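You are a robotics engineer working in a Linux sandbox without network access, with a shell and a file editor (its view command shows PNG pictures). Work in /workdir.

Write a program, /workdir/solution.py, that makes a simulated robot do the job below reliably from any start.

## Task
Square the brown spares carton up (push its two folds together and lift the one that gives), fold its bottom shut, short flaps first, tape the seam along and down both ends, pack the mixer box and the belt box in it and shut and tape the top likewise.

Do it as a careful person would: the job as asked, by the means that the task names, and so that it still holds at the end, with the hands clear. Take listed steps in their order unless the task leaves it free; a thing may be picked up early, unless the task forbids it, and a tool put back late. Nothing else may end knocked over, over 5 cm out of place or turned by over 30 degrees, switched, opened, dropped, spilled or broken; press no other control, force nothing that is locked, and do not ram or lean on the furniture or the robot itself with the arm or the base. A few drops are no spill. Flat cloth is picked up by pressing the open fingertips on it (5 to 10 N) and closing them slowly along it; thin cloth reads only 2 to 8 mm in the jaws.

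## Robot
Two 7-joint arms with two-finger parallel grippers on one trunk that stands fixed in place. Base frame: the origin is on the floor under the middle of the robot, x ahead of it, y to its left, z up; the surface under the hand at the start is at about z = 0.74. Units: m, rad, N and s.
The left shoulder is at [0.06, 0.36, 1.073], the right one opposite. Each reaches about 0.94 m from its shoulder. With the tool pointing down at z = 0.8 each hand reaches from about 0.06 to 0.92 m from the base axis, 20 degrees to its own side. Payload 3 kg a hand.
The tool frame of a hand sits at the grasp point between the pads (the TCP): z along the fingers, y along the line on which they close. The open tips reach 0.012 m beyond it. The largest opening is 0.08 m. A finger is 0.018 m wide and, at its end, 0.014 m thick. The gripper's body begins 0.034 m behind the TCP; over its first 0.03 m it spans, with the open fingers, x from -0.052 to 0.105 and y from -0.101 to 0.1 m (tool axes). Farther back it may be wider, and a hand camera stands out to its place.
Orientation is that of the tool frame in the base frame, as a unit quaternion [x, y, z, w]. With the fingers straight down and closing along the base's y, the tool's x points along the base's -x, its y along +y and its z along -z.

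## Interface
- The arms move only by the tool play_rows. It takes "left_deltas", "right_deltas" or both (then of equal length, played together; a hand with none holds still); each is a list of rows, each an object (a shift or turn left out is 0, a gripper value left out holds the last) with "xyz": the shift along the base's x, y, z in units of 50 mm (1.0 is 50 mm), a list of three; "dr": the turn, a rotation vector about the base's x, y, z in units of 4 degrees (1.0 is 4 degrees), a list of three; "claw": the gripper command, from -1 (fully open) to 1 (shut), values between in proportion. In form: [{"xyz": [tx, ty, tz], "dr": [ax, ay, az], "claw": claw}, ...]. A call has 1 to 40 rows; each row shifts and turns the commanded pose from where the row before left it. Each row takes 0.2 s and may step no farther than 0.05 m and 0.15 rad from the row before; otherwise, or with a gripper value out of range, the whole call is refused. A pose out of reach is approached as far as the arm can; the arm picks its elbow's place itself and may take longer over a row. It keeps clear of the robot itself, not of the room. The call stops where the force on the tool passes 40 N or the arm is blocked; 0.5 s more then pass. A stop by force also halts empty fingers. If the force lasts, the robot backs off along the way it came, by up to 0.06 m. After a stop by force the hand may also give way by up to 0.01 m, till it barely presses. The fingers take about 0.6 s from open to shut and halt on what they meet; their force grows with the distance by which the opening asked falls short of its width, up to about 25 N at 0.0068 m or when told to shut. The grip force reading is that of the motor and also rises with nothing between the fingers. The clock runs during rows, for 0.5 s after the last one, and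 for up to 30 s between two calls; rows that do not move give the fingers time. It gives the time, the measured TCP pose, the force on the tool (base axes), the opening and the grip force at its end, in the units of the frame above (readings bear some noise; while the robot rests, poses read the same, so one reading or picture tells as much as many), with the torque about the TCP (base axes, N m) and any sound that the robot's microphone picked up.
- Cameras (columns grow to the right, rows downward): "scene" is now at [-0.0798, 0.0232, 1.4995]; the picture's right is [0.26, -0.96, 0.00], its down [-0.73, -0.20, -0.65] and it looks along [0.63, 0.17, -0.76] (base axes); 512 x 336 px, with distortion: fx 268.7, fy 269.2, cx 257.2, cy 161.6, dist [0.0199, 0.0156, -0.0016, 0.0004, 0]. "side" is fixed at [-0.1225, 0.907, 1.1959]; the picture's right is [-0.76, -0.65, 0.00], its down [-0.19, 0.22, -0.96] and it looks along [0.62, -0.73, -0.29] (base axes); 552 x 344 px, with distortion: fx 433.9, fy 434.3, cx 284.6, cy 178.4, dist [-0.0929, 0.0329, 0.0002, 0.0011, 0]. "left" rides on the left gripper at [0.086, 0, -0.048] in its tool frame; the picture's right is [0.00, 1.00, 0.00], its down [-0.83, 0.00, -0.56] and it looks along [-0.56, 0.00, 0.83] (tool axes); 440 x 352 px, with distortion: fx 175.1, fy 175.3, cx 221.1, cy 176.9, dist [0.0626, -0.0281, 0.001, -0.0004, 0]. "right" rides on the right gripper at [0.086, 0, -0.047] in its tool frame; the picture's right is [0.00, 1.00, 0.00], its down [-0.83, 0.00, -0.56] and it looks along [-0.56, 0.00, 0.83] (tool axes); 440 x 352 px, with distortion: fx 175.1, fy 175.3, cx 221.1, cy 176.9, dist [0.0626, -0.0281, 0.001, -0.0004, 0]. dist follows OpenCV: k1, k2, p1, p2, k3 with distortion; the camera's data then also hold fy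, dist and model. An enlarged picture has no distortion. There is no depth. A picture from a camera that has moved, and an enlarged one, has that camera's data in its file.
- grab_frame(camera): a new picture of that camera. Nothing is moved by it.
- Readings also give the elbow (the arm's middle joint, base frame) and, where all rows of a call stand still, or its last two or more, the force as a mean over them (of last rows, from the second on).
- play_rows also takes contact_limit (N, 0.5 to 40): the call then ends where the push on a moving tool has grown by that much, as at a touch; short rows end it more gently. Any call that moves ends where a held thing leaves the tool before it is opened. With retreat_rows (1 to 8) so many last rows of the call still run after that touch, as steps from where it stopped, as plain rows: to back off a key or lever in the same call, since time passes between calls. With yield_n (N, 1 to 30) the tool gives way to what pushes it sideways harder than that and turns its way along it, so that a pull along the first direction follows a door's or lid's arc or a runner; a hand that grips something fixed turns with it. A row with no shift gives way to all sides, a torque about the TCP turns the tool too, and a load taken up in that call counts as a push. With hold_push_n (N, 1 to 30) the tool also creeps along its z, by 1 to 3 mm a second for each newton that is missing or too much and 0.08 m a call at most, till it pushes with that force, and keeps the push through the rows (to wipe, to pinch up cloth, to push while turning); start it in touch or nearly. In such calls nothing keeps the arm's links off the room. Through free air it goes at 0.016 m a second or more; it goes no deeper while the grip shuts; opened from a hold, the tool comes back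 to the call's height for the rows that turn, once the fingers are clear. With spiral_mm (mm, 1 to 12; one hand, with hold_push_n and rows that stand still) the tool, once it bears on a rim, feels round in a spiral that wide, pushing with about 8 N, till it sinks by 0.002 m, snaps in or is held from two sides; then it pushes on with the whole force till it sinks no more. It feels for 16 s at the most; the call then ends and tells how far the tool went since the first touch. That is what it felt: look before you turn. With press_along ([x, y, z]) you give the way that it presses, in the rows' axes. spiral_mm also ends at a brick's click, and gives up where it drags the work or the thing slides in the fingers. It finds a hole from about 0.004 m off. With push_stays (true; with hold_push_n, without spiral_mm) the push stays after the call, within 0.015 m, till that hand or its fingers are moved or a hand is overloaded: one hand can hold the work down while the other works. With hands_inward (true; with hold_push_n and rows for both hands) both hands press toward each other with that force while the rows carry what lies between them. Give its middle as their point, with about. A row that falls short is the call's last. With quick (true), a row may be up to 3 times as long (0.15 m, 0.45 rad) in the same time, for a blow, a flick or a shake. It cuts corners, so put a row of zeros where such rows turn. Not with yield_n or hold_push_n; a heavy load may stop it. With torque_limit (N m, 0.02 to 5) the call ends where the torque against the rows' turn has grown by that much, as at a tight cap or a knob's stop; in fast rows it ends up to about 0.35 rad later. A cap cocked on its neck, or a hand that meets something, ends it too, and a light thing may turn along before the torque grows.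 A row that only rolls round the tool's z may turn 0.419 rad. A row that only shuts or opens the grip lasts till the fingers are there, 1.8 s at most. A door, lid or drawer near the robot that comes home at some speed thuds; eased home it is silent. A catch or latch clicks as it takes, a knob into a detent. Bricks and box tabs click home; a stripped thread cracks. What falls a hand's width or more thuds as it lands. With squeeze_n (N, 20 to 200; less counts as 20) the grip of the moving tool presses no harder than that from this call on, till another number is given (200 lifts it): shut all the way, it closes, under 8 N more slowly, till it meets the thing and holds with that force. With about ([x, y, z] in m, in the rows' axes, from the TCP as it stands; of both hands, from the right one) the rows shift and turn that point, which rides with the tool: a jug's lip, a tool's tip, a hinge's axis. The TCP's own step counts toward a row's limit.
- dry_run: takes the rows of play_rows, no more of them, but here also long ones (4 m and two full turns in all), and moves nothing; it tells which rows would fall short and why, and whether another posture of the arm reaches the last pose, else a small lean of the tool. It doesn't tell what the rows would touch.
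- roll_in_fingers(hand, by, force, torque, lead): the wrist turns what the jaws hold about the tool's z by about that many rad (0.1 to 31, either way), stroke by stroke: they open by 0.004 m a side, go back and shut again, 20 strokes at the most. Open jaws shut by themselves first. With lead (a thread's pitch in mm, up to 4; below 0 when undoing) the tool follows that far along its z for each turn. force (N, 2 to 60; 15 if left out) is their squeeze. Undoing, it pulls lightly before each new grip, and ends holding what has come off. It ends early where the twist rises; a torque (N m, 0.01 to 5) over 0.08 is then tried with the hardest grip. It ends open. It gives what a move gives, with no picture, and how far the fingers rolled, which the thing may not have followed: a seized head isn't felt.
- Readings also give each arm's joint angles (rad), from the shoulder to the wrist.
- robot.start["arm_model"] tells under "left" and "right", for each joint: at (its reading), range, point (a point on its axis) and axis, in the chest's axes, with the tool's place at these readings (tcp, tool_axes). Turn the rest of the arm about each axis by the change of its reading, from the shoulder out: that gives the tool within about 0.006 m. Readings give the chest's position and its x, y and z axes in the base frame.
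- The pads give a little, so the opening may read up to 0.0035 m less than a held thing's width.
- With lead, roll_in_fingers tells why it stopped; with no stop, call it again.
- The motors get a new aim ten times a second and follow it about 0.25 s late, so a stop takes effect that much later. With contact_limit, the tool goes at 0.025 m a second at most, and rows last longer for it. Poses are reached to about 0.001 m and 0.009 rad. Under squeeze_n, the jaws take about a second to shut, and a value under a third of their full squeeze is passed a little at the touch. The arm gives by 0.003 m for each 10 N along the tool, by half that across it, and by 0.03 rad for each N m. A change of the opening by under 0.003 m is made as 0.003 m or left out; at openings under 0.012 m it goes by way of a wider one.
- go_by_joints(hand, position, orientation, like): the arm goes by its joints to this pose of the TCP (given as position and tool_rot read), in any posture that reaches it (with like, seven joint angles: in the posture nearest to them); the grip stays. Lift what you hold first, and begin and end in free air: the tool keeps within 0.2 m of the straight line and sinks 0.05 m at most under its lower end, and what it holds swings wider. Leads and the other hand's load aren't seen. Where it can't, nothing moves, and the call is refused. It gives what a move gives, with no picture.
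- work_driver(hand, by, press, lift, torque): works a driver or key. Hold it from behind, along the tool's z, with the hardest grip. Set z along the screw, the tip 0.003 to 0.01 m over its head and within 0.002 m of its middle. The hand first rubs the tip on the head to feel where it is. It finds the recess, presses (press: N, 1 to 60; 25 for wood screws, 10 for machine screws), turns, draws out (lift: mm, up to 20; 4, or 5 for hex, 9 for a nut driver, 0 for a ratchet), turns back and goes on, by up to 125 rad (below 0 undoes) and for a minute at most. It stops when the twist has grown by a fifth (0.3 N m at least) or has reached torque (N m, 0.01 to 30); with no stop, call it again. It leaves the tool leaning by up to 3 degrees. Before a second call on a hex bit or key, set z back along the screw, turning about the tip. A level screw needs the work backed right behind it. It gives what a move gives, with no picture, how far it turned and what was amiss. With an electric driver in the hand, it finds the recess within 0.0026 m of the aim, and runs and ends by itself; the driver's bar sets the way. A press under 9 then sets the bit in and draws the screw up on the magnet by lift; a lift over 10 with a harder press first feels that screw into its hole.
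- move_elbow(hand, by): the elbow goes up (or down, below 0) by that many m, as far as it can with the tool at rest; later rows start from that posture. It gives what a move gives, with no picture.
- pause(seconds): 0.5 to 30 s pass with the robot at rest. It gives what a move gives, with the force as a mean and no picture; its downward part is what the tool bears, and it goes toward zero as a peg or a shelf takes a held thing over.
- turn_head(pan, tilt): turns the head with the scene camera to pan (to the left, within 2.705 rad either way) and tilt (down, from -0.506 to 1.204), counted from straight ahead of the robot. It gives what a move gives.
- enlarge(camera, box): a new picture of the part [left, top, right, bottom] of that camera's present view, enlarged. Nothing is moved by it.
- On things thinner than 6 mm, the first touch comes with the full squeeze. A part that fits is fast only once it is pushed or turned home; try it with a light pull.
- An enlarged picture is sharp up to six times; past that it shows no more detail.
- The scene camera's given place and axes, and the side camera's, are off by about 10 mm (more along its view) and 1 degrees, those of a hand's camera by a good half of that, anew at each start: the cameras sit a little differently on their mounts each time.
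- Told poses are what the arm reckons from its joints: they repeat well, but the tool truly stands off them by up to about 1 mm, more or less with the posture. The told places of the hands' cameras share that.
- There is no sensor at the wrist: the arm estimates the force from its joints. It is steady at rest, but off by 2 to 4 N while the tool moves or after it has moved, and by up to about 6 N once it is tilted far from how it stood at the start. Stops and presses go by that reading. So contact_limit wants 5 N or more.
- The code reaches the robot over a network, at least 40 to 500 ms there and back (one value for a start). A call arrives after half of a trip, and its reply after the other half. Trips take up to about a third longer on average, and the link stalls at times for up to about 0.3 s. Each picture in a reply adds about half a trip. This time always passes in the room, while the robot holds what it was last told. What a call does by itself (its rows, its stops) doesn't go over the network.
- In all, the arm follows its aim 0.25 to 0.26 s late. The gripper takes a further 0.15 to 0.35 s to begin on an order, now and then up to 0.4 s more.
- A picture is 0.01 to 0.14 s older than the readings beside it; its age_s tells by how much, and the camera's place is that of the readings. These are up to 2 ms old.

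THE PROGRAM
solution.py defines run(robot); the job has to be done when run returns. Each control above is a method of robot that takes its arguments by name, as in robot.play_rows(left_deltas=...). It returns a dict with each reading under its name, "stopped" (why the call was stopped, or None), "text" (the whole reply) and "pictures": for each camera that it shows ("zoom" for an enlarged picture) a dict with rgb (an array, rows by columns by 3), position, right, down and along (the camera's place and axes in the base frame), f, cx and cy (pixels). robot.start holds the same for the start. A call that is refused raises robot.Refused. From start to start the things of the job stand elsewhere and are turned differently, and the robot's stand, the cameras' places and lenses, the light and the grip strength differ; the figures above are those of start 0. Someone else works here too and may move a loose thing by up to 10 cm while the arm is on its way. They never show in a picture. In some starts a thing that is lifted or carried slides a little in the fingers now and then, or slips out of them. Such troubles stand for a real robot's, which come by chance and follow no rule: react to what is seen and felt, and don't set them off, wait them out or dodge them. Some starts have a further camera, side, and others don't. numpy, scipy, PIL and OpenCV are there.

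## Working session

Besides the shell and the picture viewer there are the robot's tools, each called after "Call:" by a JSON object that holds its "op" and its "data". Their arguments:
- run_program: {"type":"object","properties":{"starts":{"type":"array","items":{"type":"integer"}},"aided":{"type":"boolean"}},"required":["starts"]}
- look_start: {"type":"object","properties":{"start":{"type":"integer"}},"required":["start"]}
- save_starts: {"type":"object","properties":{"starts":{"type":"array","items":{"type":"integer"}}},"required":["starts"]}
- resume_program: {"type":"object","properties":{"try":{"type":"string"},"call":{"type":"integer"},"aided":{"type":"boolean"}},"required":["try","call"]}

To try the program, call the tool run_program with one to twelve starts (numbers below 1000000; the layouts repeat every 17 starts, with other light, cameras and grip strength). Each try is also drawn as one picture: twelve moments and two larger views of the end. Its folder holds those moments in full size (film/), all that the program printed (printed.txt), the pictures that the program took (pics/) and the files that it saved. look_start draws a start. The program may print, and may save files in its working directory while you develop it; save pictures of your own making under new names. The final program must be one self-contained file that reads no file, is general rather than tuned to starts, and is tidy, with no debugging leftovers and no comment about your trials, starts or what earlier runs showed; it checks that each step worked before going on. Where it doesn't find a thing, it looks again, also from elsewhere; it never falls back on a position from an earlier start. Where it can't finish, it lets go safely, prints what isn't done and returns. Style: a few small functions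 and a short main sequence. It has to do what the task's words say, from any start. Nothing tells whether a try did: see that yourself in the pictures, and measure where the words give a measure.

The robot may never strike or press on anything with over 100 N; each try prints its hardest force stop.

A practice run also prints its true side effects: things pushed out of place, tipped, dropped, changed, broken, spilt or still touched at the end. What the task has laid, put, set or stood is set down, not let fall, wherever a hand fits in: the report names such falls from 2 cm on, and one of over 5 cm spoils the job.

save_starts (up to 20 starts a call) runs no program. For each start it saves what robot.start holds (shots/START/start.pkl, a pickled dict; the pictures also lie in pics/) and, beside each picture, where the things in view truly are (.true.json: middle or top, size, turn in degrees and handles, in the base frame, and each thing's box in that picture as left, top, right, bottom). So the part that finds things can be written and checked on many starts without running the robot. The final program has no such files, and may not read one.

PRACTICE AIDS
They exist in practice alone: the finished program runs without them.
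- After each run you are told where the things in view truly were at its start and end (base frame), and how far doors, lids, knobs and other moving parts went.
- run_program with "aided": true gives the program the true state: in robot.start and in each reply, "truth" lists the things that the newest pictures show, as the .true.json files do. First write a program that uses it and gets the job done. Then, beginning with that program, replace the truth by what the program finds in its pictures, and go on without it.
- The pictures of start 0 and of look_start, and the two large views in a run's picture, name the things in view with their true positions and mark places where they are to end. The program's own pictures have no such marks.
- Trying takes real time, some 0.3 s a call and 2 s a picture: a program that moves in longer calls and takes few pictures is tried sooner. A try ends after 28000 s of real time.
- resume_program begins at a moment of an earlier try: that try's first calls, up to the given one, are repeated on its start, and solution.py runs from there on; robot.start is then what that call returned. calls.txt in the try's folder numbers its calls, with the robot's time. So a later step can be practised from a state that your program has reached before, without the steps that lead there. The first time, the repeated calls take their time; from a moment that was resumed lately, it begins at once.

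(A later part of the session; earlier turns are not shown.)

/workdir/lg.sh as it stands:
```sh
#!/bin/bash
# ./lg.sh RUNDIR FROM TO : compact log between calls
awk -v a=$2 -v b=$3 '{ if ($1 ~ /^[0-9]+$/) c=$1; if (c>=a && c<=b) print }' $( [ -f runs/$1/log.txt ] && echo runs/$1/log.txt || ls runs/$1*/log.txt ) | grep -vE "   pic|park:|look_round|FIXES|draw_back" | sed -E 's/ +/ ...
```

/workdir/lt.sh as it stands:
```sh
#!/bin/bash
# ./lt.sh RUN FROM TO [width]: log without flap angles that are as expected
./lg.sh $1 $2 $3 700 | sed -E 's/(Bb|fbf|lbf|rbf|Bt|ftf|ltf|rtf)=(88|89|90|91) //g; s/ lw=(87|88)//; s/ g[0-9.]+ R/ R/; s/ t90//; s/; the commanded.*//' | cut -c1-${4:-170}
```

```bash
cd /workdir; ./lt.sh 067_start34 378 427 200;  ./lt.sh 067_start34 178 202 200
```

```text
 fit carton slr OK [.508 -.075] 14.8 [-2 90 90 86 90] (498, .91, .004, 43260, .57) err(.1 .3 -.2)
 fit carton slr OK [.508 -.075] 14.5 [-2 88 88 73 83] (458, .86, .008, 42922, .52) err(.3 -.1 -.5)
 mark ['scene', 'left', 'right'] tape 1.0
 mark ['scene'] tape .04
 fit tape gun s OK [.469 -.31 ] 9.2 [] (234, .96, .003, 14166, .55) err(-1.8 2.2 .2)
381 pick:515 t982 R[.522 -.301 .84 ] F[-2 -1 1] g80.0 | [.531, -.148, .792] y-165 
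 fit tape gun r OK [.469 -.311] 8.5 [] (245, .9, .026, 11832, .63) err(-2.0 1.8 -.5)
383 pick:517 t987 R[.523 -.302 .767] F[-1 -1 0] g80.0 | [.531, -.148, .792] y-165 
384 grip:154 t988 R[.523 -.302 .767] F[-2 -1 0] g22.1 | GUN h[53 -1 -1] sag-.9 tw.5 [.531, -.148, .792] y-165 
 handle slope -2.3 grip 25
386 tape_seam:851 t994 R[.523 -.302 1.029] F[-2 1 -4] g21.9 | GUN h[54 0 -1] sag-.5 tw-.4 [.531, -.148, .792] y-165 
387 tape_seam:852 t1000 R[.59 -.052 1.125] F[-1 -1 -4] g21.9 | GUN h[53 0 -2] sag-.5 tw.1 [.531, -.148, .792] y-165 
 handle slope -3.2 grip 26
 fit carton s OK [.508 -.075] 14.5 [-2 90 90 90 90] (322, .98, .004, 32675, .69) err(-.5 -.2 -.5)
390 run_tape:832 t1003 R[.678 -.03 1.046] F[0 1 -2] g21.9 | GUN h[53 0 -2] sag-.6 tw-.2 [.531, -.148, .792] y-165 
391 run_tape:833 t1007 L[.447 -.091 .915] F[0 1 0] g64.8 | GUN h[53 1 -2] sag-.4 tw-.1 [.531, -.148, .792] y-165 
392 run_tape:834 t1010 L[.448 -.091 .858] F[-2 5 14] g64.8 | GUN h[53 1 -2] sag-.5 tw-.1 [.531, -.148, .792] y-165 
393 catch:795 t1011 R[.684 -.028 .976] F[0 1 -4] g21.9 | GUN h[53 0 -2] sag-.7 tw-.3 [.531, -.148, .792] y-165 
394 catch:797 t1015 R[.661 -.035 .987] F[6 3 -6] g22.3 rip | GUN h[52 -1 -3] sag-.4 tw1.4 [.531, -.149, .792] y-165 
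395 catch:799 t1017 R[.657 -.036 1.022] F[4 4 -5] g22.6 rip, rip | GUN h[53 -3 -2] sag-.8 tw3.0 [.531, -.149, .792] y-165 
396 run_tape:836 t1020 R[.649 -.037 1.033] F[5 2 3] g23.7 rip | GUN h[52 -5 -2] sag-.8 tw5.3 [.531, -.149, .792] y-165 
397 feel_top:806 t1022 R[.646 -.038 1.033] F[5 2 6] g23.8 | GUN h[52 -5 -2] sag-.4 tw6.0 [.531, -.149, .792] y-165 
398 run_tape:838 t1024 R[.627 -.044 1.027] F[6 2 -5] g26.8 rip | GUN h[49 -12 -2] sag-.5 tw13.9 [.531, -.149, .792] y-165 
399 run_tape:839 t1028 L[.511 -.005 .87 ] F[-1 0 0] g64.8 | GUN h[47 0 -3] sag-.1 tw.0 [.476, -.163, .792] y-168 
400 run_tape:840 t1030 L[.511 -.005 .859] F[2 1 16] g65.0 | GUN h[47 0 -3] sag-.1 tw.0 [.476, -.163, .792] y-168 
401 run_tape:841 t1038 R[.441 -.093 1.036] F[2 0 10] g36.9 rip, rip | [.468, -.165, .792] y-170 
402 run_tape:842 t1047 R[.331 -.121 1.018] F[-1 2 1] g26.2 rip, rip, rip | GUN h[40 -9 -1] sag-2.0 tw12.4 [.468, -.165, .792] y-170 
403 run_tape:842 t1052 R[.272 -.136 .976] F[-1 1 1] g25.2 rip | GUN h[41 -7 0] sag-2.4 tw9.5 [.468, -.165, .792] y-170 
404 run_tape:843 t1056 R[.281 -.133 .943] F[-2 2 4] g29.4 rip | GUN h[38 -13 0] sag-2.3 tw19.2 [.468, -.165, .792] y-170 
405 cut:818 t1058 R[.294 -.129 .953] F[1 1 4] g30.3 rip | [.468, -.165, .792] y-170 
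406 cut:818 t1060 R[.301 -.127 .958] F[0 2 7] g30.7 | [.468, -.165, .792] y-170 
407 cut:818 t1062 R[.309 -.125 .964] F[-1 0 9] g31.3 | [.468, -.165, .792] y-170 
408 cut:818 t1064 R[.317 -.123 .969] F[-1 0 9] g31.9 rip | [.468, -.165, .792] y-170 
409 cut:818 t1065 R[.324 -.121 .973] F[-1 2 9] g32.5 | [.468, -.165, .792] y-170 
410 cut:818 t1067 R[.332 -.119 .977] F[-3 0 9] g33.6 | [.468, -.165, .792] y-170 
411 cut:821 t1069 R[.298 -.129 .976] F[0 2 10] g33.6 rip | [.468, -.165, .792] y-170 
412 leave:826 t1073 R[.495 -.076 1.125] F[0 2 -6] g21.9 rip, snap | GUN h[34 0 -1] sag-1.8 tw.1 [.468, -.165, .792] y-170 
413 tape_seam:859 t1077 L[.5 .24 1.091] F[1 0 0] g64.8 | GUN h[34 1 -1] sag-1.4 tw-.2 [.468, -.165, .792] y-170 
414 put_back:169 t1083 R[.505 -.3 .797] F[-1 0 -1] g22.1 | GUN h[34 -1 -6] sag7.2 tw.1 [.468, -.165, .792] y-170 
415 set_down:161 t1086 R[.506 -.3 .768] F[-2 0 -2] g21.9 | GUN h[34 -1 -1] sag-.0 tw-.0 [.468, -.165, .792] y-170 STOP in row 1 (right hand): the force on the tool changed by as much as was asked
416 set_down:164 t1087 R[.506 -.3 .768] F[-1 1 0] g74.7 | [.468, -.165, .792] y-170 
 fit carton slr OK [.449 -.09 ] 9.9 [-3 90 90 84 89] (392, .89, .002, 46008, .45) err(-2.0 .7 -.1)
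 mark ['scene', 'left', 'right'] tape 1.0
 mark ['scene'] tape .0
 fit tape gun s OK [.47 -.305] 9.5 [] (240, .94, .0, 14197, .56) err(-1.6 1.3 -.5)
178 cut:818 t449 R[.337 -.128 1.027] F[-5 0 -4] g23.1 snap | GUN h[54 4 -2] sag-.2 tw-4.0 [.571, -.131, .866] y20 
179 cut:821 t451 R[.301 -.141 1.026] F[0 0 -4] g23.1 | GUN h[54 4 -2] sag.0 tw-4.0 [.571, -.131, .866] y20 
180 leave:826 t455 R[.535 -.059 1.2 ] F[1 1 -3] g21.9 | GUN h[54 0 -2] sag.0 tw-.2 [.571, -.131, .866] y20 
181 tape_seam:859 t459 L[.5 .24 1.092] F[-1 1 -1] g65.0 | GUN h[53 1 -2] sag.2 tw-.7 [.57, -.129, .866] y20 
182 put_back:169 t465 R[.503 -.303 .798] F[-2 0 -3] g21.9 | GUN h[53 -1 -2] sag.1 tw.1 [.57, -.129, .866] y20 
183 set_down:161 t468 R[.503 -.303 .767] F[-2 0 -2] g21.9 | GUN h[53 -1 -2] sag.3 tw-.4 [.57, -.129, .866] y20 STOP in row 1 (right hand): the force on the tool changed by as much as was asked
184 set_down:164 t470 R[.504 -.303 .768] F[-2 0 1] g74.5 | [.57, -.129, .866] y20 
 fit carton slr OK [.547 -.056] 19.6 [1 90 90 85 87] (480, .81, .007, 48574, .51) err(.3 -.2 -.4)
 fit carton slr OK [.547 -.056] 19.5 [0 88 88 84 78] (463, .8, .009, 48295, .49) err(.1 -.1 -.5)
 mark ['scene', 'left', 'right'] tape 1.0
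 mark ['scene'] tape 1.0
 mark ['left'] tape 1.0
 fit tape gun s OK [.449 -.311] 10.0 [] (238, .95, .0, 13944, .55) err(-1.6 1.8 -.0)
===== lay it on its end after call 195 PLACES {'carton': [.555, -.0574, -10.0]}
196 lay_on_end:648 t497 L[.456 .05 .886] F[-2 0 -1] R[.542 -.194 .886] F[0 2 -1] g39.6 | [.57, -.129, .866] y20 
 fit carton s OK [.546 -.057] 19.5 [2 90 90 90 90] (287, .92, .005, 33659, .62) err(-.3 -.9 -.5)
198 lay_on_end:650 t499 L[.463 .029 .885] F[-3 1 -2] R[.536 -.174 .886] F[1 3 0] g39.6 | [.57, -.129, .866] y20 
199 lay_on_end:651 t502 L[.47 .013 .885] F[-4 10 1] R[.53 -.158 .885] F[2 -6 -1] g39.8 | [.57, -.13, .866] y20 
200 lay_on_end:652 t508 L[.57 .049 .912] F[-4 7 -1] R[.63 -.123 .913] F[1 -4 0] g39.6 | [.607, -.116, .866] y175 
201 lay_on_end:653 t510 L[.571 .048 .905] F[-4 8 5] R[.63 -.124 .906] F[0 -10 6] g40.0 | [.607, -.117, .859] y144 t89 
202 lay_on_end:654 t511 L[.563 .066 .903] F[-1 0 -1] R[.636 -.14 .903] F[1 1 1] g39.6 | [.608, -.117, .853] y110 t87 
```

```bash
cd /workdir; ./lt.sh 067_start47 24 40 150 | grep -v let_go; ./lt.sh 067_start47 196 260 260 | grep -vE "let_go|pick:|grip:|handle"
```

```text
 fit mixer box s OK [.667 .068] 156.4 [] (214, 1.0, .014, 51, .68) err(2.0 1.0 -.6)
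26 pick:515 t36 L[.667 .068 .841] F[0 -1 0] g79.9 | lw=2 [.599, -.154, .742] y-80 t0 
 fit mixer box l OK [.667 .066] 156.8 [] (155, 1.0, .002, -3602, .68) err(2.2 -1.1 -.2)
28 pick:517 t41 L[.666 .066 .77 ] F[0 -1 2] g79.9 | lw=2 [.599, -.154, .742] y-80 t0 
29 grip:154 t43 L[.666 .066 .77 ] F[-1 0 1] g49.1 | lw=2 [.599, -.154, .742] y-80 t0 
30 carry:527 t47 L[.662 .195 .819] F[-1 0 0] g27.4 | lw=2 [.599, -.154, .742] y-80 t0 STOP in row 15 (left hand): the held thing left the tool
# 30 Trouble: stopped in row 15 (left hand): the held thing left the tool
 fit mixer box s OK [.67 .176] 115.9 [] (260, 1.0, .009, 1193, .69) err(.2 2.9 -.1)
196 cut:818 t500 R[.363 -.171 1.044] F[1 3 -4] g22.0 | GUN h[39 0 11] sag-17.7 tw.4 [.769, .051, .052] y-73 t89 
197 cut:818 t502 R[.37 -.169 1.048] F[0 2 -4] g22.0 | GUN h[39 0 11] sag-17.5 tw.2 [.769, .051, .052] y-73 t89 
198 cut:821 t504 R[.336 -.18 1.048] F[2 1 -5] g22.0 | GUN h[39 0 12] sag-18.2 tw.4 [.769, .051, .052] y-73 t89 
199 leave:826 t508 R[.531 -.118 1.2 ] F[1 0 -3] g21.8 | GUN h[40 0 11] sag-17.6 tw.2 [.769, .051, .052] y-73 t89 
200 tape_seam:859 t511 L[.499 .239 1.092] F[0 -1 0] g65.0 | GUN h[39 0 11] sag-17.4 tw.2 [.769, .051, .052] y-73 t89 
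201 put_back:169 t518 R[.657 -.576 .797] F[1 1 -3] g22.0 | GUN h[39 -1 11] sag-16.7 tw.5 [.769, .051, .052] y-73 t89 
202 set_down:161 t520 R[.657 -.575 .767] F[0 0 -2] g21.8 | GUN h[41 0 3] sag-4.9 tw-.2 [.769, .051, .052] y-73 t89 STOP in row 1 (right hand): the force on the tool changed by as much as was asked
203 set_down:164 t522 R[.657 -.576 .768] F[1 1 0] g74.8 | [.769, .051, .052] y-73 t89 
 fit carton slr OK [.251 -.034] 89.5 [0 90 90 90 90] (105, 1.0, .0, -47035, .11) err(-73.4 -359.3 -17.5)
 fit carton slr OK [.251 -.029] 89.5 [0 88 88 60 60] (105, 1.0, .0, -47971, .1) err(-78.5 -357.9 -17.5)
 fit tape gun s OK [.611 -.584] 7.8 [] (239, .99, .001, 13500, .54) err(-2.9 -1.5 -.2)
 fit tape gun r OK [.613 -.582] 6.8 [] (209, .92, .029, 11420, .54) err(-1.0 .6 -1.2)
220 tape_seam:851 t562 R[.667 -.575 1.103] F[1 1 -4] g22.0 | GUN h[54 -1 -2] sag.2 tw-.3 [.769, .051, .052] y-73 t89 
221 tape_seam:852 t571 R[.25 .057 1.2 ] F[3 3 -5] g21.8 | GUN h[54 0 -7] sag4.4 tw-.2 [.769, .051, .052] y-73 t89 
222 tape_seam:852 t572 R[.25 .057 1.2 ] F[3 3 -5] g21.8 | GUN h[54 1 -7] sag4.4 tw-.2 [.769, .051, .052] y-73 t89 
 fit carton s OK [.251 -.037] 89.4 [0 88 88 60 60] (77, .84, .0, -31540, .14) err(-70.7 -360.3 -17.6)
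225 run_tape:832 t575 R[.251 .095 1.201] F[4 3 -6] g21.8 | GUN h[53 0 -7] sag4.8 tw-.0 [.769, .051, .052] y-73 t89 right hand out of reach, approached as far as the arm can: row 2 (row 2: the arm would meet the other arm; short by .023 m and .017 rad)
226 leave:826 t576 R[.252 .093 1.199] F[3 3 -6] g21.8 | GUN h[54 0 -6] sag4.2 tw.2 [.769, .051, .052] y-73 t89 
# 226 Trouble: a pose was out of reach
230 put_back:169 t587 R[.667 -.575 .798] F[1 1 -3] g22.0 | GUN h[54 0 -7] sag5.4 tw-.2 [.769, .051, .052] y-73 t89 
231 set_down:161 t590 R[.666 -.574 .767] F[0 1 -2] g22.0 | GUN h[54 -1 -3] sag1.0 tw-.1 [.769, .051, .052] y-73 t89 STOP in row 1 (right hand): the force on the tool changed by as much as was asked
232 set_down:164 t591 R[.666 -.574 .768] F[1 1 0] g75.5 | [.769, .051, .052] y-73 t89 
 fit carton slr OK [.251 -.034] 89.4 [0 90 90 90 90] (101, 1.0, .0, -46266, .1) err(-74.1 -359.1 -17.6)
 fit carton slr OK [.251 -.034] 89.4 [0 88 88 60 60] (101, 1.0, .0, -47115, .1) err(-74.2 -359.3 -17.6)
 fit tape gun s OK [.61 -.583] 6.5 [] (234, .99, .0, 13421, .54) err(-3.0 -1.3 -.5)
 fit tape gun r OK [.613 -.58 ] 6.1 [] (214, .9, .022, 11482, .51) err(-.2 .9 -.9)
252 tape_seam:851 t631 R[.667 -.574 1.103] F[0 1 -3] g22.0 | GUN h[55 -1 -1] sag-1.2 tw.1 [.769, .051, .052] y-73 t89 
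253 tape_seam:852 t640 R[.253 .053 1.198] F[4 2 -4] g21.8 | GUN h[55 0 -2] sag-.7 tw.3 [.769, .051, .052] y-73 t89 
 fit carton s OK [.251 -.042] 89.5 [0 88 88 60 60] (77, 1.0, .0, -30926, .14) err(-66.1 -361.8 -17.5)
256 run_tape:832 t643 R[.254 .096 1.198] F[3 2 -6] g21.8 | GUN h[54 0 -2] sag-.3 tw.0 [.769, .051, .052] y-73 t89 right hand out of reach, approached as far as the arm can: row 2 (row 2: the arm would meet the other arm; short by .018 m and .0 rad)
257 leave:826 t644 R[.252 .095 1.199] F[3 2 -7] g21.8 | GUN h[55 0 -3] sag-.7 tw.0 [.769, .051, .052] y-73 t89 
# 257 Trouble: a pose was out of reach
```

```bash
cd /workdir; ./lt.sh 067_start47 160 193 200
```

```text
 fit carton slr OK [.544 -.111] 17.5 [3 88 88 55 52] (443, .9, .004, 49606, .42) err(-2.1 -.1 -.5)
 fit carton slr OK [.544 -.111] 17.5 [2 88 88 49 51] (427, .92, .007, 49303, .4) err(-2.3 .0 -.5)
===== tape the bottom after call 165 PLACES {'carton': [.555, -.11, -10.0]}
 fit tape gun s OK [.6 -.582] 8.8 [] (247, 1.0, .001, 14077, .54) err(-2.4 -1.4 -.2)
168 pick:515 t415 R[.654 -.574 .841] F[1 1 0] g79.9 | Bb=53 fbf=52 [.567, -.184, .866] y18 
 fit tape gun r OK [.601 -.58 ] 7.6 [] (193, .9, .034, 10803, .5) err(-1.1 .1 -1.4)
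170 pick:517 t419 R[.655 -.574 .768] F[0 1 0] g79.9 | Bb=53 fbf=52 [.567, -.184, .866] y18 
171 grip:154 t421 R[.655 -.574 .768] F[0 1 0] g22.3 | GUN h[53 -1 -1] sag.0 tw.7 Bb=53 fbf=52 [.567, -.184, .866] y18 
 handle slope -1.6 grip 25
173 tape_seam:851 t427 R[.656 -.573 1.104] F[1 2 -4] g22.0 | GUN h[53 -1 -1] sag.1 tw.2 Bb=53 fbf=52 [.567, -.184, .866] y18 
174 tape_seam:852 t433 R[.626 -.086 1.199] F[1 2 -5] g21.8 | GUN h[53 0 -2] sag.4 tw.4 Bb=53 fbf=52 [.567, -.184, .866] y18 
 handle slope -1.1 grip 25
 fit carton s OK [.548 -.112] 17.8 [2 88 88 52 53] (264, .96, .005, 31924, .53) err(1.3 -2.2 -.2)
177 run_tape:832 t436 R[.711 -.059 1.12 ] F[1 1 -3] g21.8 | GUN h[53 1 -2] sag.4 tw-.4 Bb=53 fbf=52 [.567, -.184, .866] y18 
178 run_tape:833 t440 L[.484 -.131 .988] F[0 -1 0] g65.0 | GUN h[54 0 -2] sag.6 tw-.3 Bb=53 fbf=52 [.567, -.184, .866] y18 
179 run_tape:834 t443 L[.484 -.131 .932] F[1 1 13] g63.6 | GUN h[54 0 -2] sag.5 tw-.3 [.567, -.184, .866] y18 
180 catch:795 t444 R[.719 -.057 1.051] F[2 2 -4] g21.8 | GUN h[53 1 -2] sag-.0 tw-.3 [.567, -.184, .866] y18 
181 catch:797 t448 R[.695 -.064 1.061] F[6 3 -4] g22.5 rip | GUN h[53 -2 -2] sag.9 tw2.2 [.567, -.184, .867] y18 
182 catch:799 t451 R[.691 -.065 1.095] F[6 3 -4] g22.8 rip, rip | GUN h[53 -3 -1] sag-.1 tw3.1 [.566, -.184, .867] y18 
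183 run_tape:836 t454 R[.683 -.068 1.107] F[7 3 3] g23.9 rip | GUN h[51 -6 -2] sag.3 tw6.5 [.567, -.184, .866] y18 
184 feel_top:806 t455 R[.68 -.068 1.107] F[9 2 6] g24.2 | GUN h[52 -7 -2] sag.7 tw7.0 [.567, -.184, .866] y18 
185 run_tape:838 t457 R[.661 -.075 1.101] F[8 3 -4] g27.2 rip | GUN h[49 -13 -1] sag-.0 tw14.3 [.566, -.184, .867] y18 
186 run_tape:839 t462 L[.542 -.042 .944] F[0 1 0] g65.0 snap | GUN h[49 0 -1] sag.4 tw.1 [.518, -.194, .866] y23 
187 run_tape:840 t464 L[.543 -.042 .933] F[-3 -1 13] g65.2 | GUN h[48 0 -2] sag.5 tw.1 [.518, -.194, .866] y23 
188 run_tape:841 t472 R[.475 -.135 1.104] F[0 1 -4] g22.0 rip, snap, thud | GUN h[39 0 12] sag-17.9 tw.2 [.769, .05, .054] y-73 
189 run_tape:842 t481 R[.367 -.171 1.091] F[2 1 -5] g22.0 | GUN h[39 0 12] sag-18.0 tw.4 [.769, .051, .052] y-73 t89 
190 run_tape:842 t486 R[.312 -.188 1.05 ] F[2 1 -4] g22.0 | GUN h[39 1 12] sag-18.0 tw-.1 [.769, .051, .052] y-73 t89 
191 run_tape:843 t490 R[.32 -.185 1.015] F[2 2 -4] g22.0 | GUN h[39 0 12] sag-18.0 tw-.1 [.769, .051, .052] y-73 t89 
192 cut:818 t492 R[.333 -.18 1.025] F[2 2 -4] g22.0 | GUN h[40 0 11] sag-17.4 tw.2 [.769, .051, .052] y-73 t89 
193 cut:818 t494 R[.341 -.178 1.03 ] F[1 2 -4] g22.0 | GUN h[39 0 12] sag-17.8 tw.2 [.769, .051, .052] y-73 t89 
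```

```bash
cd /workdir; ls; cat core.py
```

```text
__pycache__
aid.py
chroma.py
core.py
eyes.py
kin.py
last.sh
layouts.py
lg.sh
lib0.py
lt.sh
main.py
mk.sh
mont.py
off.py
old
pics
reach.py
rs.sh
runs
shots
skills.py
sm.sh
solution.py
start0
t.py
vis.py
vtest.py
vtest2.py
"""Squares up a flat carton, shuts and tapes its bottom, packs two boxes in it, and shuts and tapes its top.

Lengths are in metres and angles in degrees. Poses are 4 x 4 matrices in the base frame.
"""
from collections import namedtuple
from functools import partial
from itertools import islice

import cv2
import numpy as np
from scipy.optimize import least_squares
from scipy.spatial.transform import Rotation

X, Y, Z = np.eye(3)
HANDS = ("left", "right")
TABLE = 0.74
LENGTH, WIDTH, WALL, FLAP, CARD = 0.22, 0.15, 0.102, 0.075, 0.003
UPSIDE_DOWN, UPRIGHT = 0.176, 0.102     # height of the standing carton's rim


class Trouble(Exception):
    """A step did not work."""


# Geometry

def cs(angle):
    return np.cos(np.radians(angle)), np.sin(np.radians(angle))


def wrap(angle, period=360):
    return (angle + period / 2) % period - period / 2


def shift(x=0.0, y=0.0, z=0.0):
    T = np.eye(4)
    T[:3, 3] = x, y, z
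    return T


def turn(axis, angle):
    T = np.eye(4)
    T[:3, :3] = Rotation.from_rotvec(np.radians(angle) * axis).as_matrix()
    return T


def spot(x, y, yaw):
    """A frame on the table top."""
    return shift(x, y, TABLE) @ turn(Z, yaw)


def yaw_of(T):
    return np.degrees(np.arctan2(T[1, 0], T[0, 0]))


def facing(T, yaw):
    """The frame or its half turn, whichever is nearer to this yaw."""
    return T @ turn(Z, 180 * (abs(wrap(yaw_of(T) - yaw)) > 90))


def raised(T, height):
    """The pose moved straight up to at least this height over the table."""
    return shift(z=max(0, TABLE + height - T[2, 3])) @ T


def tips(x, y, z, camera, lean=0.0):
    """The tool pointing down with its fingertips at x, y, z, its camera on the bearing
    `camera`, and leaning toward the camera by `lean`."""
    return shift(x, y, z) @ turn(Z, camera) @ turn(Y, lean) @ turn(X, 180) @ shift(z=-0.012)


def step_between(A, B):
    return B[:3, 3] - A[:3, 3], Rotation.from_matrix(B[:3, :3] @ A[:3, :3].T).as_rotvec()


def distance(A, B):
    return np.linalg.norm(B[:3, 3] - A[:3, 3])


def way_between(A, B):
    """Frames on the table that lead from A to B."""
    d, r = step_between(A, B)
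    return [shift(*(k * d)) @ A @ turn(Z, k * np.degrees(r[2])) for k in np.linspace(0, 1, 9)[1:]]


# Moving

PARK = {"left": tips(0.5, 0.24, 1.08, 180), "right": tips(0.5, -0.44, 1.08, 180)}
POSTURE = {"left": [-0.14, -0.2, -0.12, 2.3, 0.0, 1.0, -0.25], "right": [-0.1, -0.2, -0.08, 2.3, 0.0, 1.0, -0.18]}


class Arms:
    """Moves the hands through absolute poses, and knows where each took what it holds."""

    def __init__(self, robot):
        self.robot, self.now, self.sounds, self.taken_at = robot, dict(robot.start), "", {}
        self.aim = {hand: self.pose(hand) for hand in HANDS}

    def call(self, control, **arguments):
        try:
            reply = getattr(self.robot, control)(**arguments)
        except self.robot.Refused as refusal:
            raise Trouble(str(refusal))
        self.now.update(reply)
        self.sounds += str(reply.get("heard") or "")
        return reply

    def pose(self, hand):
        T = shift(*self.now[hand + "_position"])
        T[:3, :3] = Rotation.from_quat(self.now[hand + "_tool_rot"]).as_matrix()
        return T

    def rows(self, paths, step, swing):
        rows = {hand: [] for hand in paths}
        for i in range(max(map(len, paths.values()))):
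            goals = {hand: path[min(i, len(path) - 1)] for hand, path in paths.items()}
            steps = {hand: step_between(self.aim[hand], goal) for hand, goal in goals.items()}
            n = 1 + int(max(max(np.linalg.norm(d) / step, np.linalg.norm(r) / swing) for d, r in steps.values()))
            for hand, (d, r) in steps.items():
                rows[hand] += [{"xyz": list(d / n / 0.05), "dr": list(np.degrees(r) / n / 4)} for _ in range(n)]
            self.aim.update(goals)
        return rows

    def move(self, step=0.04, swing=0.13, gap=None, settle=0, touch=None, **paths):
        """Takes each hand named through its poses. With `touch` it may end early, at that force."""
        rows = self.rows(paths, step, swing)
        for played in rows.values():
            played += [{"xyz": [0, 0, 0]} for _ in range(settle)]
            if gap is not None:
                played[0]["claw"] = 1 - gap / 0.04
        for i in range(0, len(played), 40):
            part = {hand + "_deltas": rows[hand][i:i + 40] for hand in rows}
            reply = self.call("play_rows", **part, **({"contact_limit": touch} if touch else {}))
            if reply["stopped"]:
                break
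        off = max(distance(self.aim[hand], self.pose(hand)) for hand in rows)
        if reply["stopped"] or off > (0.004 if "short" in reply["text"] else 0.02):
            self.aim.update({hand: self.pose(hand) for hand in rows})
            if not (touch and reply["stopped"]):
                raise Trouble(reply["stopped"] or "a pose was out of reach")

    def both(self, frames, path, **options):
        """The left hand follows the path, the right one its image half a turn about the frame's z."""
        frames = np.reshape(frames, (-1, 4, 4))
        self.move(left=[F @ T for F in frames for T in path], right=[F @ turn(Z, 180) @ T for F in frames for T in path], **options)

    def jaws(self, hand, gap):
        self.call("play_rows", **{hand + "_deltas": [{"claw": 1 - gap / 0.04}]})

    def holds(self, hand):
        return hand in self.taken_at and self.now[hand + "_finger_gap"] > 0.001

    def grip(self, hand, width):
        self.jaws(hand, 0)
        if not max(0.001, width - 0.005) < self.now[hand + "_finger_gap"] < width + 0.003:
            raise Trouble("the grip missed")
        self.taken_at[hand] = self.aim[hand]

    def set_down(self, hand, goal, gap):
        """Lowers what the hand holds till it stands, and lets go of it."""
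        self.move(touch=7, **{hand: [shift(z=-0.003) @ goal]})
        if distance(self.pose(hand), goal) > 0.016 and self.holds(hand):
            raise Trouble("something is in the way of setting down")
        self.jaws(hand, gap)
        del self.taken_at[hand]

    def put_back(self, hand, place):
        high = max(0.26, self.pose(hand)[2, 3] - TABLE)
        self.move(**{hand: [raised(self.aim[hand], high), raised(place, high), shift(z=0.03) @ place]})
        self.set_down(hand, place, 0.075)

    def attempt(self, action, *arguments, **options):
        """Does what can be done of an action that nothing depends on."""
        try:
            action(*arguments, **options)
        except Trouble as trouble:
            print("Cut short:", trouble)

    def park(self):
        self.attempt(self.move, **{hand: [raised(self.aim[hand], 0.32), PARK[hand]] for hand in HANDS})
        for hand in HANDS:
            if np.abs(np.subtract(self.now[hand + "_joint angles"], POSTURE[hand])).max() > 0.35:
                self.call("go_by_joints", hand=hand, position=list(PARK[hand][:3, 3]), orientation=[0, 1, 0, 0], like=POSTURE[hand])
                self.aim[hand] = PARK[hand]

    def let_go(self):
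        """After trouble: returns what is held to where it was, and draws the hands back."""
        for hand in sorted(HANDS, key=self.holds):
            self.aim[hand] = self.pose(hand)
            if self.holds(hand):
                self.attempt(self.put_back, hand, self.taken_at[hand])
            self.taken_at.pop(hand, None)
            self.jaws(hand, 0.075)
            self.attempt(self.move, step=0.02, **{hand: [self.aim[hand] @ shift(z=-0.08 * (self.aim[hand][2, 3] < TABLE + 0.29))]})
            self.attempt(self.move, **{hand: [raised(self.aim[hand], 0.32)]})
        self.attempt(self.park)
```

```bash
cd /workdir; cat eyes.py
```

```text
# Seeing: things are models of convex parts whose outline is fitted to the edges of their paint on the table.

PAINTS = {"table": (0, 0), "grey": (0.3, -0.3), "card": (0.54, -0.66), "tape": (0.74, -1.08), "red": (1.25, -0.38),
          "teal": (-0.7, -0.27), "purple": (0.42, 0.45), "green": (-0.25, -0.39), "yellow": (0.45, -1.15)}


def block(xs, ys, zs):
    return np.array([(x, y, z, 1) for x in xs for y in ys for z in zs])


def both_ways(half):
    return -half, half


def flat_shape():
    def layers(x, y):
        return np.vstack([block([-x], both_ways(y), [0, 0.0055]), block([0.035], both_ways(y), [0]),
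                          block([-0.035], both_ways(y), [0.013]), block([x], both_ways(y), [0.005, 0.013])])
    return [layers(0.1867, WALL / 2), layers(0.183, 0.1265)]


def tube_shape(skew):
    c, s = cs(skew)
    xs, ys = np.array(both_ways(LENGTH / 2 + CARD)), both_ways(WALL / 2 + FLAP)
    return [np.vstack([block(xs, ys, [0]), block(xs + WIDTH * s, ys, [WIDTH * c + 2 * CARD])])]


def carton_shape(rim, skew, *flaps):
    """The standing carton; the flaps' angles, inward from upright: far, near, left, right."""
    parts = [block(both_ways(LENGTH / 2 + CARD), both_ways(WIDTH / 2 + CARD), [0, rim])]
    for angle, side, (out, half) in zip(flaps, (0, 180, 90, 270), [(LENGTH, WIDTH)] * 2 + [(WIDTH, LENGTH)] * 2):
        crease = turn(Z, side) @ shift(out / 2, 0, rim - 0.004 * (out == LENGTH)) @ turn(Y, -angle)
        parts.append(block([0, CARD], both_ways(half / 2 - 0.002), [0, FLAP + 0.004 * (out == LENGTH)]) @ crease.T)
    return [part + np.outer(part[:, 1], [np.radians(skew), 0, 0, 0]) for part in parts]


def end_shape(skew):
    part = block(both_ways(WIDTH / 2 + CARD), both_ways((UPSIDE_DOWN + CARD) / 2), [0, LENGTH + 2 * CARD])
    return [part + np.outer(part[:, 2] - LENGTH / 2, [np.radians(skew), 0, 0, 0])]


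def gun_shape():
    roll = [block([0.129 + 0.054 * c], [0.026 + 0.054 * s], [0.004, 0.054]) for c, s in map(cs, range(0, 360, 15))]
    return [np.vstack(roll), block([-0.059, 0.07], both_ways(0.0115), [0.015, 0.041])]


class Thing:
    """What is looked for. Its shape may depend on angles, each given as (usual, tolerance)."""

    def __init__(self, name, paints, shape, angles=(), yaw=-90):
        self.name, self.paints, self.shape, self.yaw = name, paints, shape, yaw
        self.usual, self.tolerance = np.reshape(angles, (-1, 2)).T
        self.parts = shape(*self.usual)
        self.corners = np.vstack(self.parts)
        self.size = np.ptp(self.corners[:, :3], axis=0)


def box(name, paints, length, width, height):
    return Thing(name, paints, lambda: [block(both_ways(length / 2), both_ways(width / 2), [0, height])])


def standing(rim, short, long, play=25):
    return Thing("carton", ["card", "tape"], partial(carton_shape, rim), [(0, 9)] + [(short, 25)] * 2 + [(long, play)] * 2, 0)


FLAT = Thing("flat carton", ["card"], flat_shape)
TUBE = Thing("squared carton", ["card"], tube_shape, [(0, 9)])
ON_END = Thing("carton", ["card", "tape"], end_shape, [(0, 9)])
GUN = Thing("tape gun", ["red", "tape"], gun_shape)
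MIXER = box("mixer box", ["teal"], 0.13, 0.05, 0.038)
BELT = box("belt box", ["purple"], 0.1, 0.054, 0.034)
Seen = namedtuple("Seen", "thing pose angles views cover outline")


class View:
    """An enlarged picture, with each pixel's paint judged against the colour of the table."""

    def __init__(self, camera, picture, fixes):
        self.camera, self.fixes, self.f, self.middle = camera, fixes, picture["f"], np.array([picture["cx"], picture["cy"]])
        self.told = np.vstack([np.column_stack([picture[k] for k in ("right", "down", "along", "position")]), [0, 0, 0, 1]])
        self.light = cv2.GaussianBlur(np.float32(picture["rgb"]), (0, 0), 0.8) + 4
        self.tint = np.log(self.light[..., ::2] / self.light[..., 1:2])
        red, blue = self.tint[..., 0], self.tint[..., 1]
        bluish = (blue - red > 0.2) & (np.abs(blue + red) < 0.3)
        self.tint -= np.median(self.tint[bluish], axis=0) if bluish.mean() > 0.02 else np.float32([-0.28, 0.29])
        self.paint = np.argmin([((self.tint - tint) ** 2).sum(-1) for tint in np.float32(list(PAINTS.values()))], axis=0)

    def frame(self):
        fix = self.fixes[self.camera]
        T = shift(*fix[:3])
        T[:3, :3] = cv2.Rodrigues(fix[3:])[0]
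        return self.told @ T

    def pixels(self, points):
        x, y, z, _ = np.linalg.solve(self.frame(), np.transpose(points))
        return self.middle + self.f * np.stack([x, y], -1) / np.maximum(z, 0.02)[..., None]

    def ground(self, pixels, height=0.0):
        T = self.frame()
        rays = (pixels - self.middle) / self.f @ T[:3, :2].T + T[:3, 2]
        return T[:2, 3] + rays[..., :2] * (TABLE + height - T[2, 3]) / np.minimum(rays[..., 2:], -0.01)

    def mask(self, *paints):
        return np.uint8(np.isin(self.paint, [list(PAINTS).index(paint) for paint in paints]))

    def hulls(self, parts, pose):
        return [p[cv2.convexHull(np.float32(p), returnPoints=False)[:, 0]] for p in (self.pixels(part @ pose.T) for part in parts)]

    def silhouette(self, parts, pose):
        mask = np.zeros(self.paint.shape, np.uint8)
        for hull in self.hulls(parts, pose):
            cv2.fillConvexPoly(mask, np.int32(np.round(hull)), 1)
        return mask

    def mean(self, image, parts, pose):
        return cv2.mean(image, self.silhouette(parts, pose))[0]

    def edges(self, paints):
        """The points, finer than a pixel, where these paints end on the table, and the way inward at each."""
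        def nearby(mask):
            mask = np.float32(cv2.erode(mask, np.ones((3, 3))))
            weight = cv2.GaussianBlur(mask, (0, 0), 2.5)
            return cv2.GaussianBlur(self.tint * mask[..., None], (0, 0), 2.5) / (weight[..., None] + 1e-9), weight > 0.03

        (outer, by_table), (inner, by_thing) = nearby(self.mask("table")), nearby(self.mask(*paints))
        share = ((self.tint - outer) * (inner - outer)).sum(-1) / (((inner - outer) ** 2).sum(-1) + 1e-9) - 0.5
        slope = np.dstack(np.gradient(share)[::-1])
        steep = np.linalg.norm(slope, axis=-1)
        at = by_table & by_thing & (steep > 0.1) & (np.abs(share) < 0.5 * steep)
        inward = slope[at] / steep[at, None]
        return np.argwhere(at)[:, ::-1] - inward * (share[at] / steep[at])[:, None], inward

    def misses(self, points, parts, pose):
        """How far each point lies outside the outline of the parts, in metres."""
        def outside(hull):
            normals = (np.roll(hull, -1, 0) - hull) @ [[0, -1], [1, 0]]
            normals /= np.linalg.norm(normals, axis=1, keepdims=True) + 1e-9
            return (points @ normals.T - (hull * normals).sum(1)).max(1)

        return np.min([outside(hull) for hull in self.hulls(parts, pose)], axis=0) * self.scale(pose)

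    def scale(self, pose):
        return np.linalg.solve(self.told, pose[:, 3])[2] / self.f

    def along(self, edges, parts, pose, band):
        """Those edge points that lie near the outline and face the same way."""
        points, inward = edges
        off, inner = self.misses(points, parts, pose), self.misses(points + inward, parts, pose)
        return points[(np.abs(off) < band) & (off - inner > 0.6 * self.scale(pose))][::2]

    def guesses(self, thing):
        """Rough poses of the thing, at the largest patches of its paint."""
        x, y = self.ground(np.dstack(np.indices(self.paint.shape)[::-1]), thing.size[2] / 2).transpose(2, 0, 1)
        paint = np.float32(self.mask(*thing.paints) * ((x > 0.15) & (x < 1.0) & (np.abs(y) < 0.8)))
        for _ in range(3):
            seed = np.unravel_index(np.argmax(cv2.GaussianBlur(paint, (0, 0), 0.2 * self.f * thing.size[1])), paint.shape)
            tries = []
            for yaw in range(0, 360, 10):
                pose = spot(x[seed], y[seed], yaw) @ shift(*-thing.corners[:, :2].mean(0))
                shape = self.silhouette(thing.parts, pose)
                left, top, wide, high = cv2.boundingRect(shape)
                match = cv2.filter2D(paint - 0.5 * self.mask("table"), -1, np.float32(shape[top:top + high, left:left + wide]),
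                                     anchor=(0, 0), borderType=cv2.BORDER_CONSTANT)
                match[np.hypot(*(np.indices(paint.shape) - [[[top]], [[left]]])) > max(wide, high) / 2] = 0
                _, best, _, corner = cv2.minMaxLoc(match)
                moved = self.ground(np.add(seed[::-1], corner) - [left, top], thing.size[2] / 2) - [x[seed], y[seed]]
                tries.append((best, shift(*moved) @ pose))
            best, pose = max(tries, key=lambda pair: pair[0])
            if best > 15:
                yield pose
            paint[self.silhouette(thing.parts, pose) > 0] = 0


def fit(thing, views, guess, fixes=None):
    """The pose with which the thing's outline meets its edges, or None if it does not.
    Given the fixes, it also learns how the cameras sit on their mounts."""
    edges, count, cameras = [view.edges(thing.paints) for view in views], len(thing.usual), list(fixes or ())

    def unpack(p):
        for i, camera in enumerate(cameras):
            fixes[camera] = 0.01 * p[3 + count + 6 * i:][:6]
        parts = thing.shape(*thing.usual + thing.tolerance * p[3:3 + count] / 3)
        return parts, guess @ shift(0.01 * p[0], 0.01 * p[1]) @ turn(Z, 3 * p[2])

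    def misses(p, points):
        model = unpack(p)
        return np.concatenate([view.misses(some, *model) for view, some in zip(views, points)])

    def errors(p, points, soft):
        off = misses(p, points) / soft
        return np.concatenate([0.3 * np.sign(off) * np.sqrt(np.log1p(off ** 2)), 0.1 * p[:3], p[3:]])

    p = np.concatenate([np.zeros(3 + count)] + [100 * fixes[camera] for camera in cameras])
    for soft, band in ((0.015, 0.05), (0.004, 0.025), (0.001, 0.02)):
        points = [view.along(some, *unpack(p), band) for view, some in zip(views, edges)]
        p = least_squares(errors, p, args=(points, soft), max_nfev=40, ftol=1e-5).x
    close, (parts, pose) = np.abs(misses(p, points)) < 0.003, unpack(p)
    hollow = np.mean([view.mean(view.mask("table"), parts, pose) for view in views])
    cover = sum(((2.0 * view.mask(*thing.paints) - 1) * view.silhouette(parts, pose)).sum() for view in views)
    border = sum(cv2.morphologyEx(view.silhouette(parts, pose), cv2.MORPH_GRADIENT, np.ones((3, 3))).sum() for view in views)
    fit.note = (int(close.sum()), round(float(close.sum() / (len(close) + 1e-9)), 2), round(float(hollow), 3), int(cover), round(float(4 * close.sum() / (border + 1)), 2)); fit.last = pose, thing.usual + thing.tolerance * p[3:3 + count] / 3
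    if close.sum() > max(30, 0.6 * len(close)) and hollow < 0.08 and np.all(np.abs(p[3:3 + count]) < 3):
        return Seen(thing, pose, thing.usual + thing.tolerance * p[3:3 + count] / 3, views, cover, 4 * close.sum() / border)


def showing(seen, cameras, part, paint):
    """The share of this part of the carton that has this paint, judged against the card round it."""
    toward = {"tape": (12, -3.6), "teal": (-1.8, 0.6), "purple": (-0.25, 2.2)}[paint]

    def share(view):
        card = np.median(view.tint[view.silhouette(seen.thing.parts, seen.pose) > 0], axis=0)
        return view.mean(np.uint8((view.tint - card) @ toward > 1), [part], seen.pose)

    return max(share(view) for view in seen.views if view.camera in cameras)


class Worker(Arms):
    """The arms with their cameras."""
    BENCH = block([0.2, 1.0], [-0.75, 0.6], [TABLE])

    def __init__(self, robot):
        super().__init__(robot)
        self.fixes, self.whole, self.places = {camera: np.zeros(6) for camera in ("scene",) + HANDS}, None, {}

    def look(self, camera, points=BENCH):
        """A picture: with the head's camera, of these points."""
        high, wide = self.robot.start["pictures"][camera]["rgb"].shape[:2]
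        box = np.array([0, 0, wide, high])
        if camera == "scene":
            if self.whole is None:
                self.call("turn_head", pan=-0.1, tilt=0.85)
                self.whole = View(camera, self.call("grab_frame", camera=camera)["pictures"][camera], self.fixes)
            pixels = self.whole.pixels(points)
            box = np.clip([pixels.min(0) - 12, pixels.max(0) + 12], 0, [wide, high]).ravel()
        return View(camera, self.call("enlarge", camera=camera, box=[int(n) for n in box])["pictures"]["zoom"], self.fixes)

    def look_round(self, pose, viewpoints):
        """Pictures from both hands, at each pair of viewpoints over the pose."""
        views = []
        for pair in viewpoints:
            self.move(settle=1, **{hand: [spot(*pose[:2, 3], 0) @ T] for hand, T in zip(HANDS, pair)})
            views += [self.look(hand) for hand in HANDS]
        return views

    def sightings(self, thing):
        """Rough poses of the thing, from the head and then from the hands, each with a picture."""
        for camera in self.fixes:
            view = self.look(camera)
            for guess in view.guesses(thing):
                yield guess, self.look(camera, thing.corners @ guess.T) if camera == "scene" else view

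    def find(self, thing):
        for guess, view in self.sightings(thing):
            seen = fit(thing, [view], guess)
            if seen and seen.outline > 0.3:
                return seen
        raise Trouble("the %s is not to be seen" % thing.name)

    def confirm(self, thing, pose, camera="scene"):
        """A last look before touching, as things may have been moved. The arms may hide much."""
        view = self.look(camera, thing.corners @ pose.T)
        seen = fit(thing, [view], pose)
        if distance(seen.pose, pose) > 0.015 if seen else view.mean(view.mask("table"), thing.parts, pose) > 0.08:
            raise Trouble("the %s is not where it was" % thing.name)
        return seen.pose if seen else pose

    def find_flat(self):
        """Finds the flat carton, with its slots toward -x, and sets the cameras right on it."""
        slots = [block([-0.04, -0.03], [side * 0.06, side * 0.12], [0.01]) for side in (-1, 1)]
        for guess, view in self.sightings(FLAT):
            views = self.look_round(guess, [(tips(0, 0.13, 0.27, 90), tips(0, -0.13, 0.27, 270)),
                                            (tips(-0.07, 0.15, 0.22, 170), tips(-0.07, -0.15, 0.22, 190))])
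            self.park()
            view, before = self.look("scene", FLAT.corners @ guess.T), dict(self.fixes)
            seen = fit(FLAT, views + [view], guess, self.fixes)
            if seen:
                pose = min(seen.pose, seen.pose @ turn(Z, 180), key=lambda T: view.mean(view.light, slots, T))
                seen = fit(FLAT, views + [view], pose, self.fixes)
            if seen and fit(FLAT, [view], seen.pose):
                return seen
            self.fixes.update(before)
        raise Trouble("the flat carton is not to be seen")

    def find_carton(self, *things):
        """Measures the carton with all three cameras, and tells which of these it is; in doubt, the first."""
        for camera in self.fixes:
            view = self.look(camera)
            guesses = {thing: facing(guess, thing.yaw) for thing in things for guess in islice(view.guesses(thing), 1)}
            if not guesses:
                continue
            views = [self.look("scene", np.vstack([thing.corners @ guess.T for thing, guess in guesses.items()]))]
            views += self.look_round([*guesses.values()][0], [(tips(0.08, 0.16, 0.35, 60, 12), tips(0, -0.17, 0.35, 270, 12))])
            self.park()
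            found = list(filter(None, (fit(thing, views, guess) for thing, guess in guesses.items())))
            if found:
                return max(found, key=lambda seen: seen.cover * (1.02 if seen.thing is things[0] else 1))
        raise Trouble("the carton is not as it should be")
```

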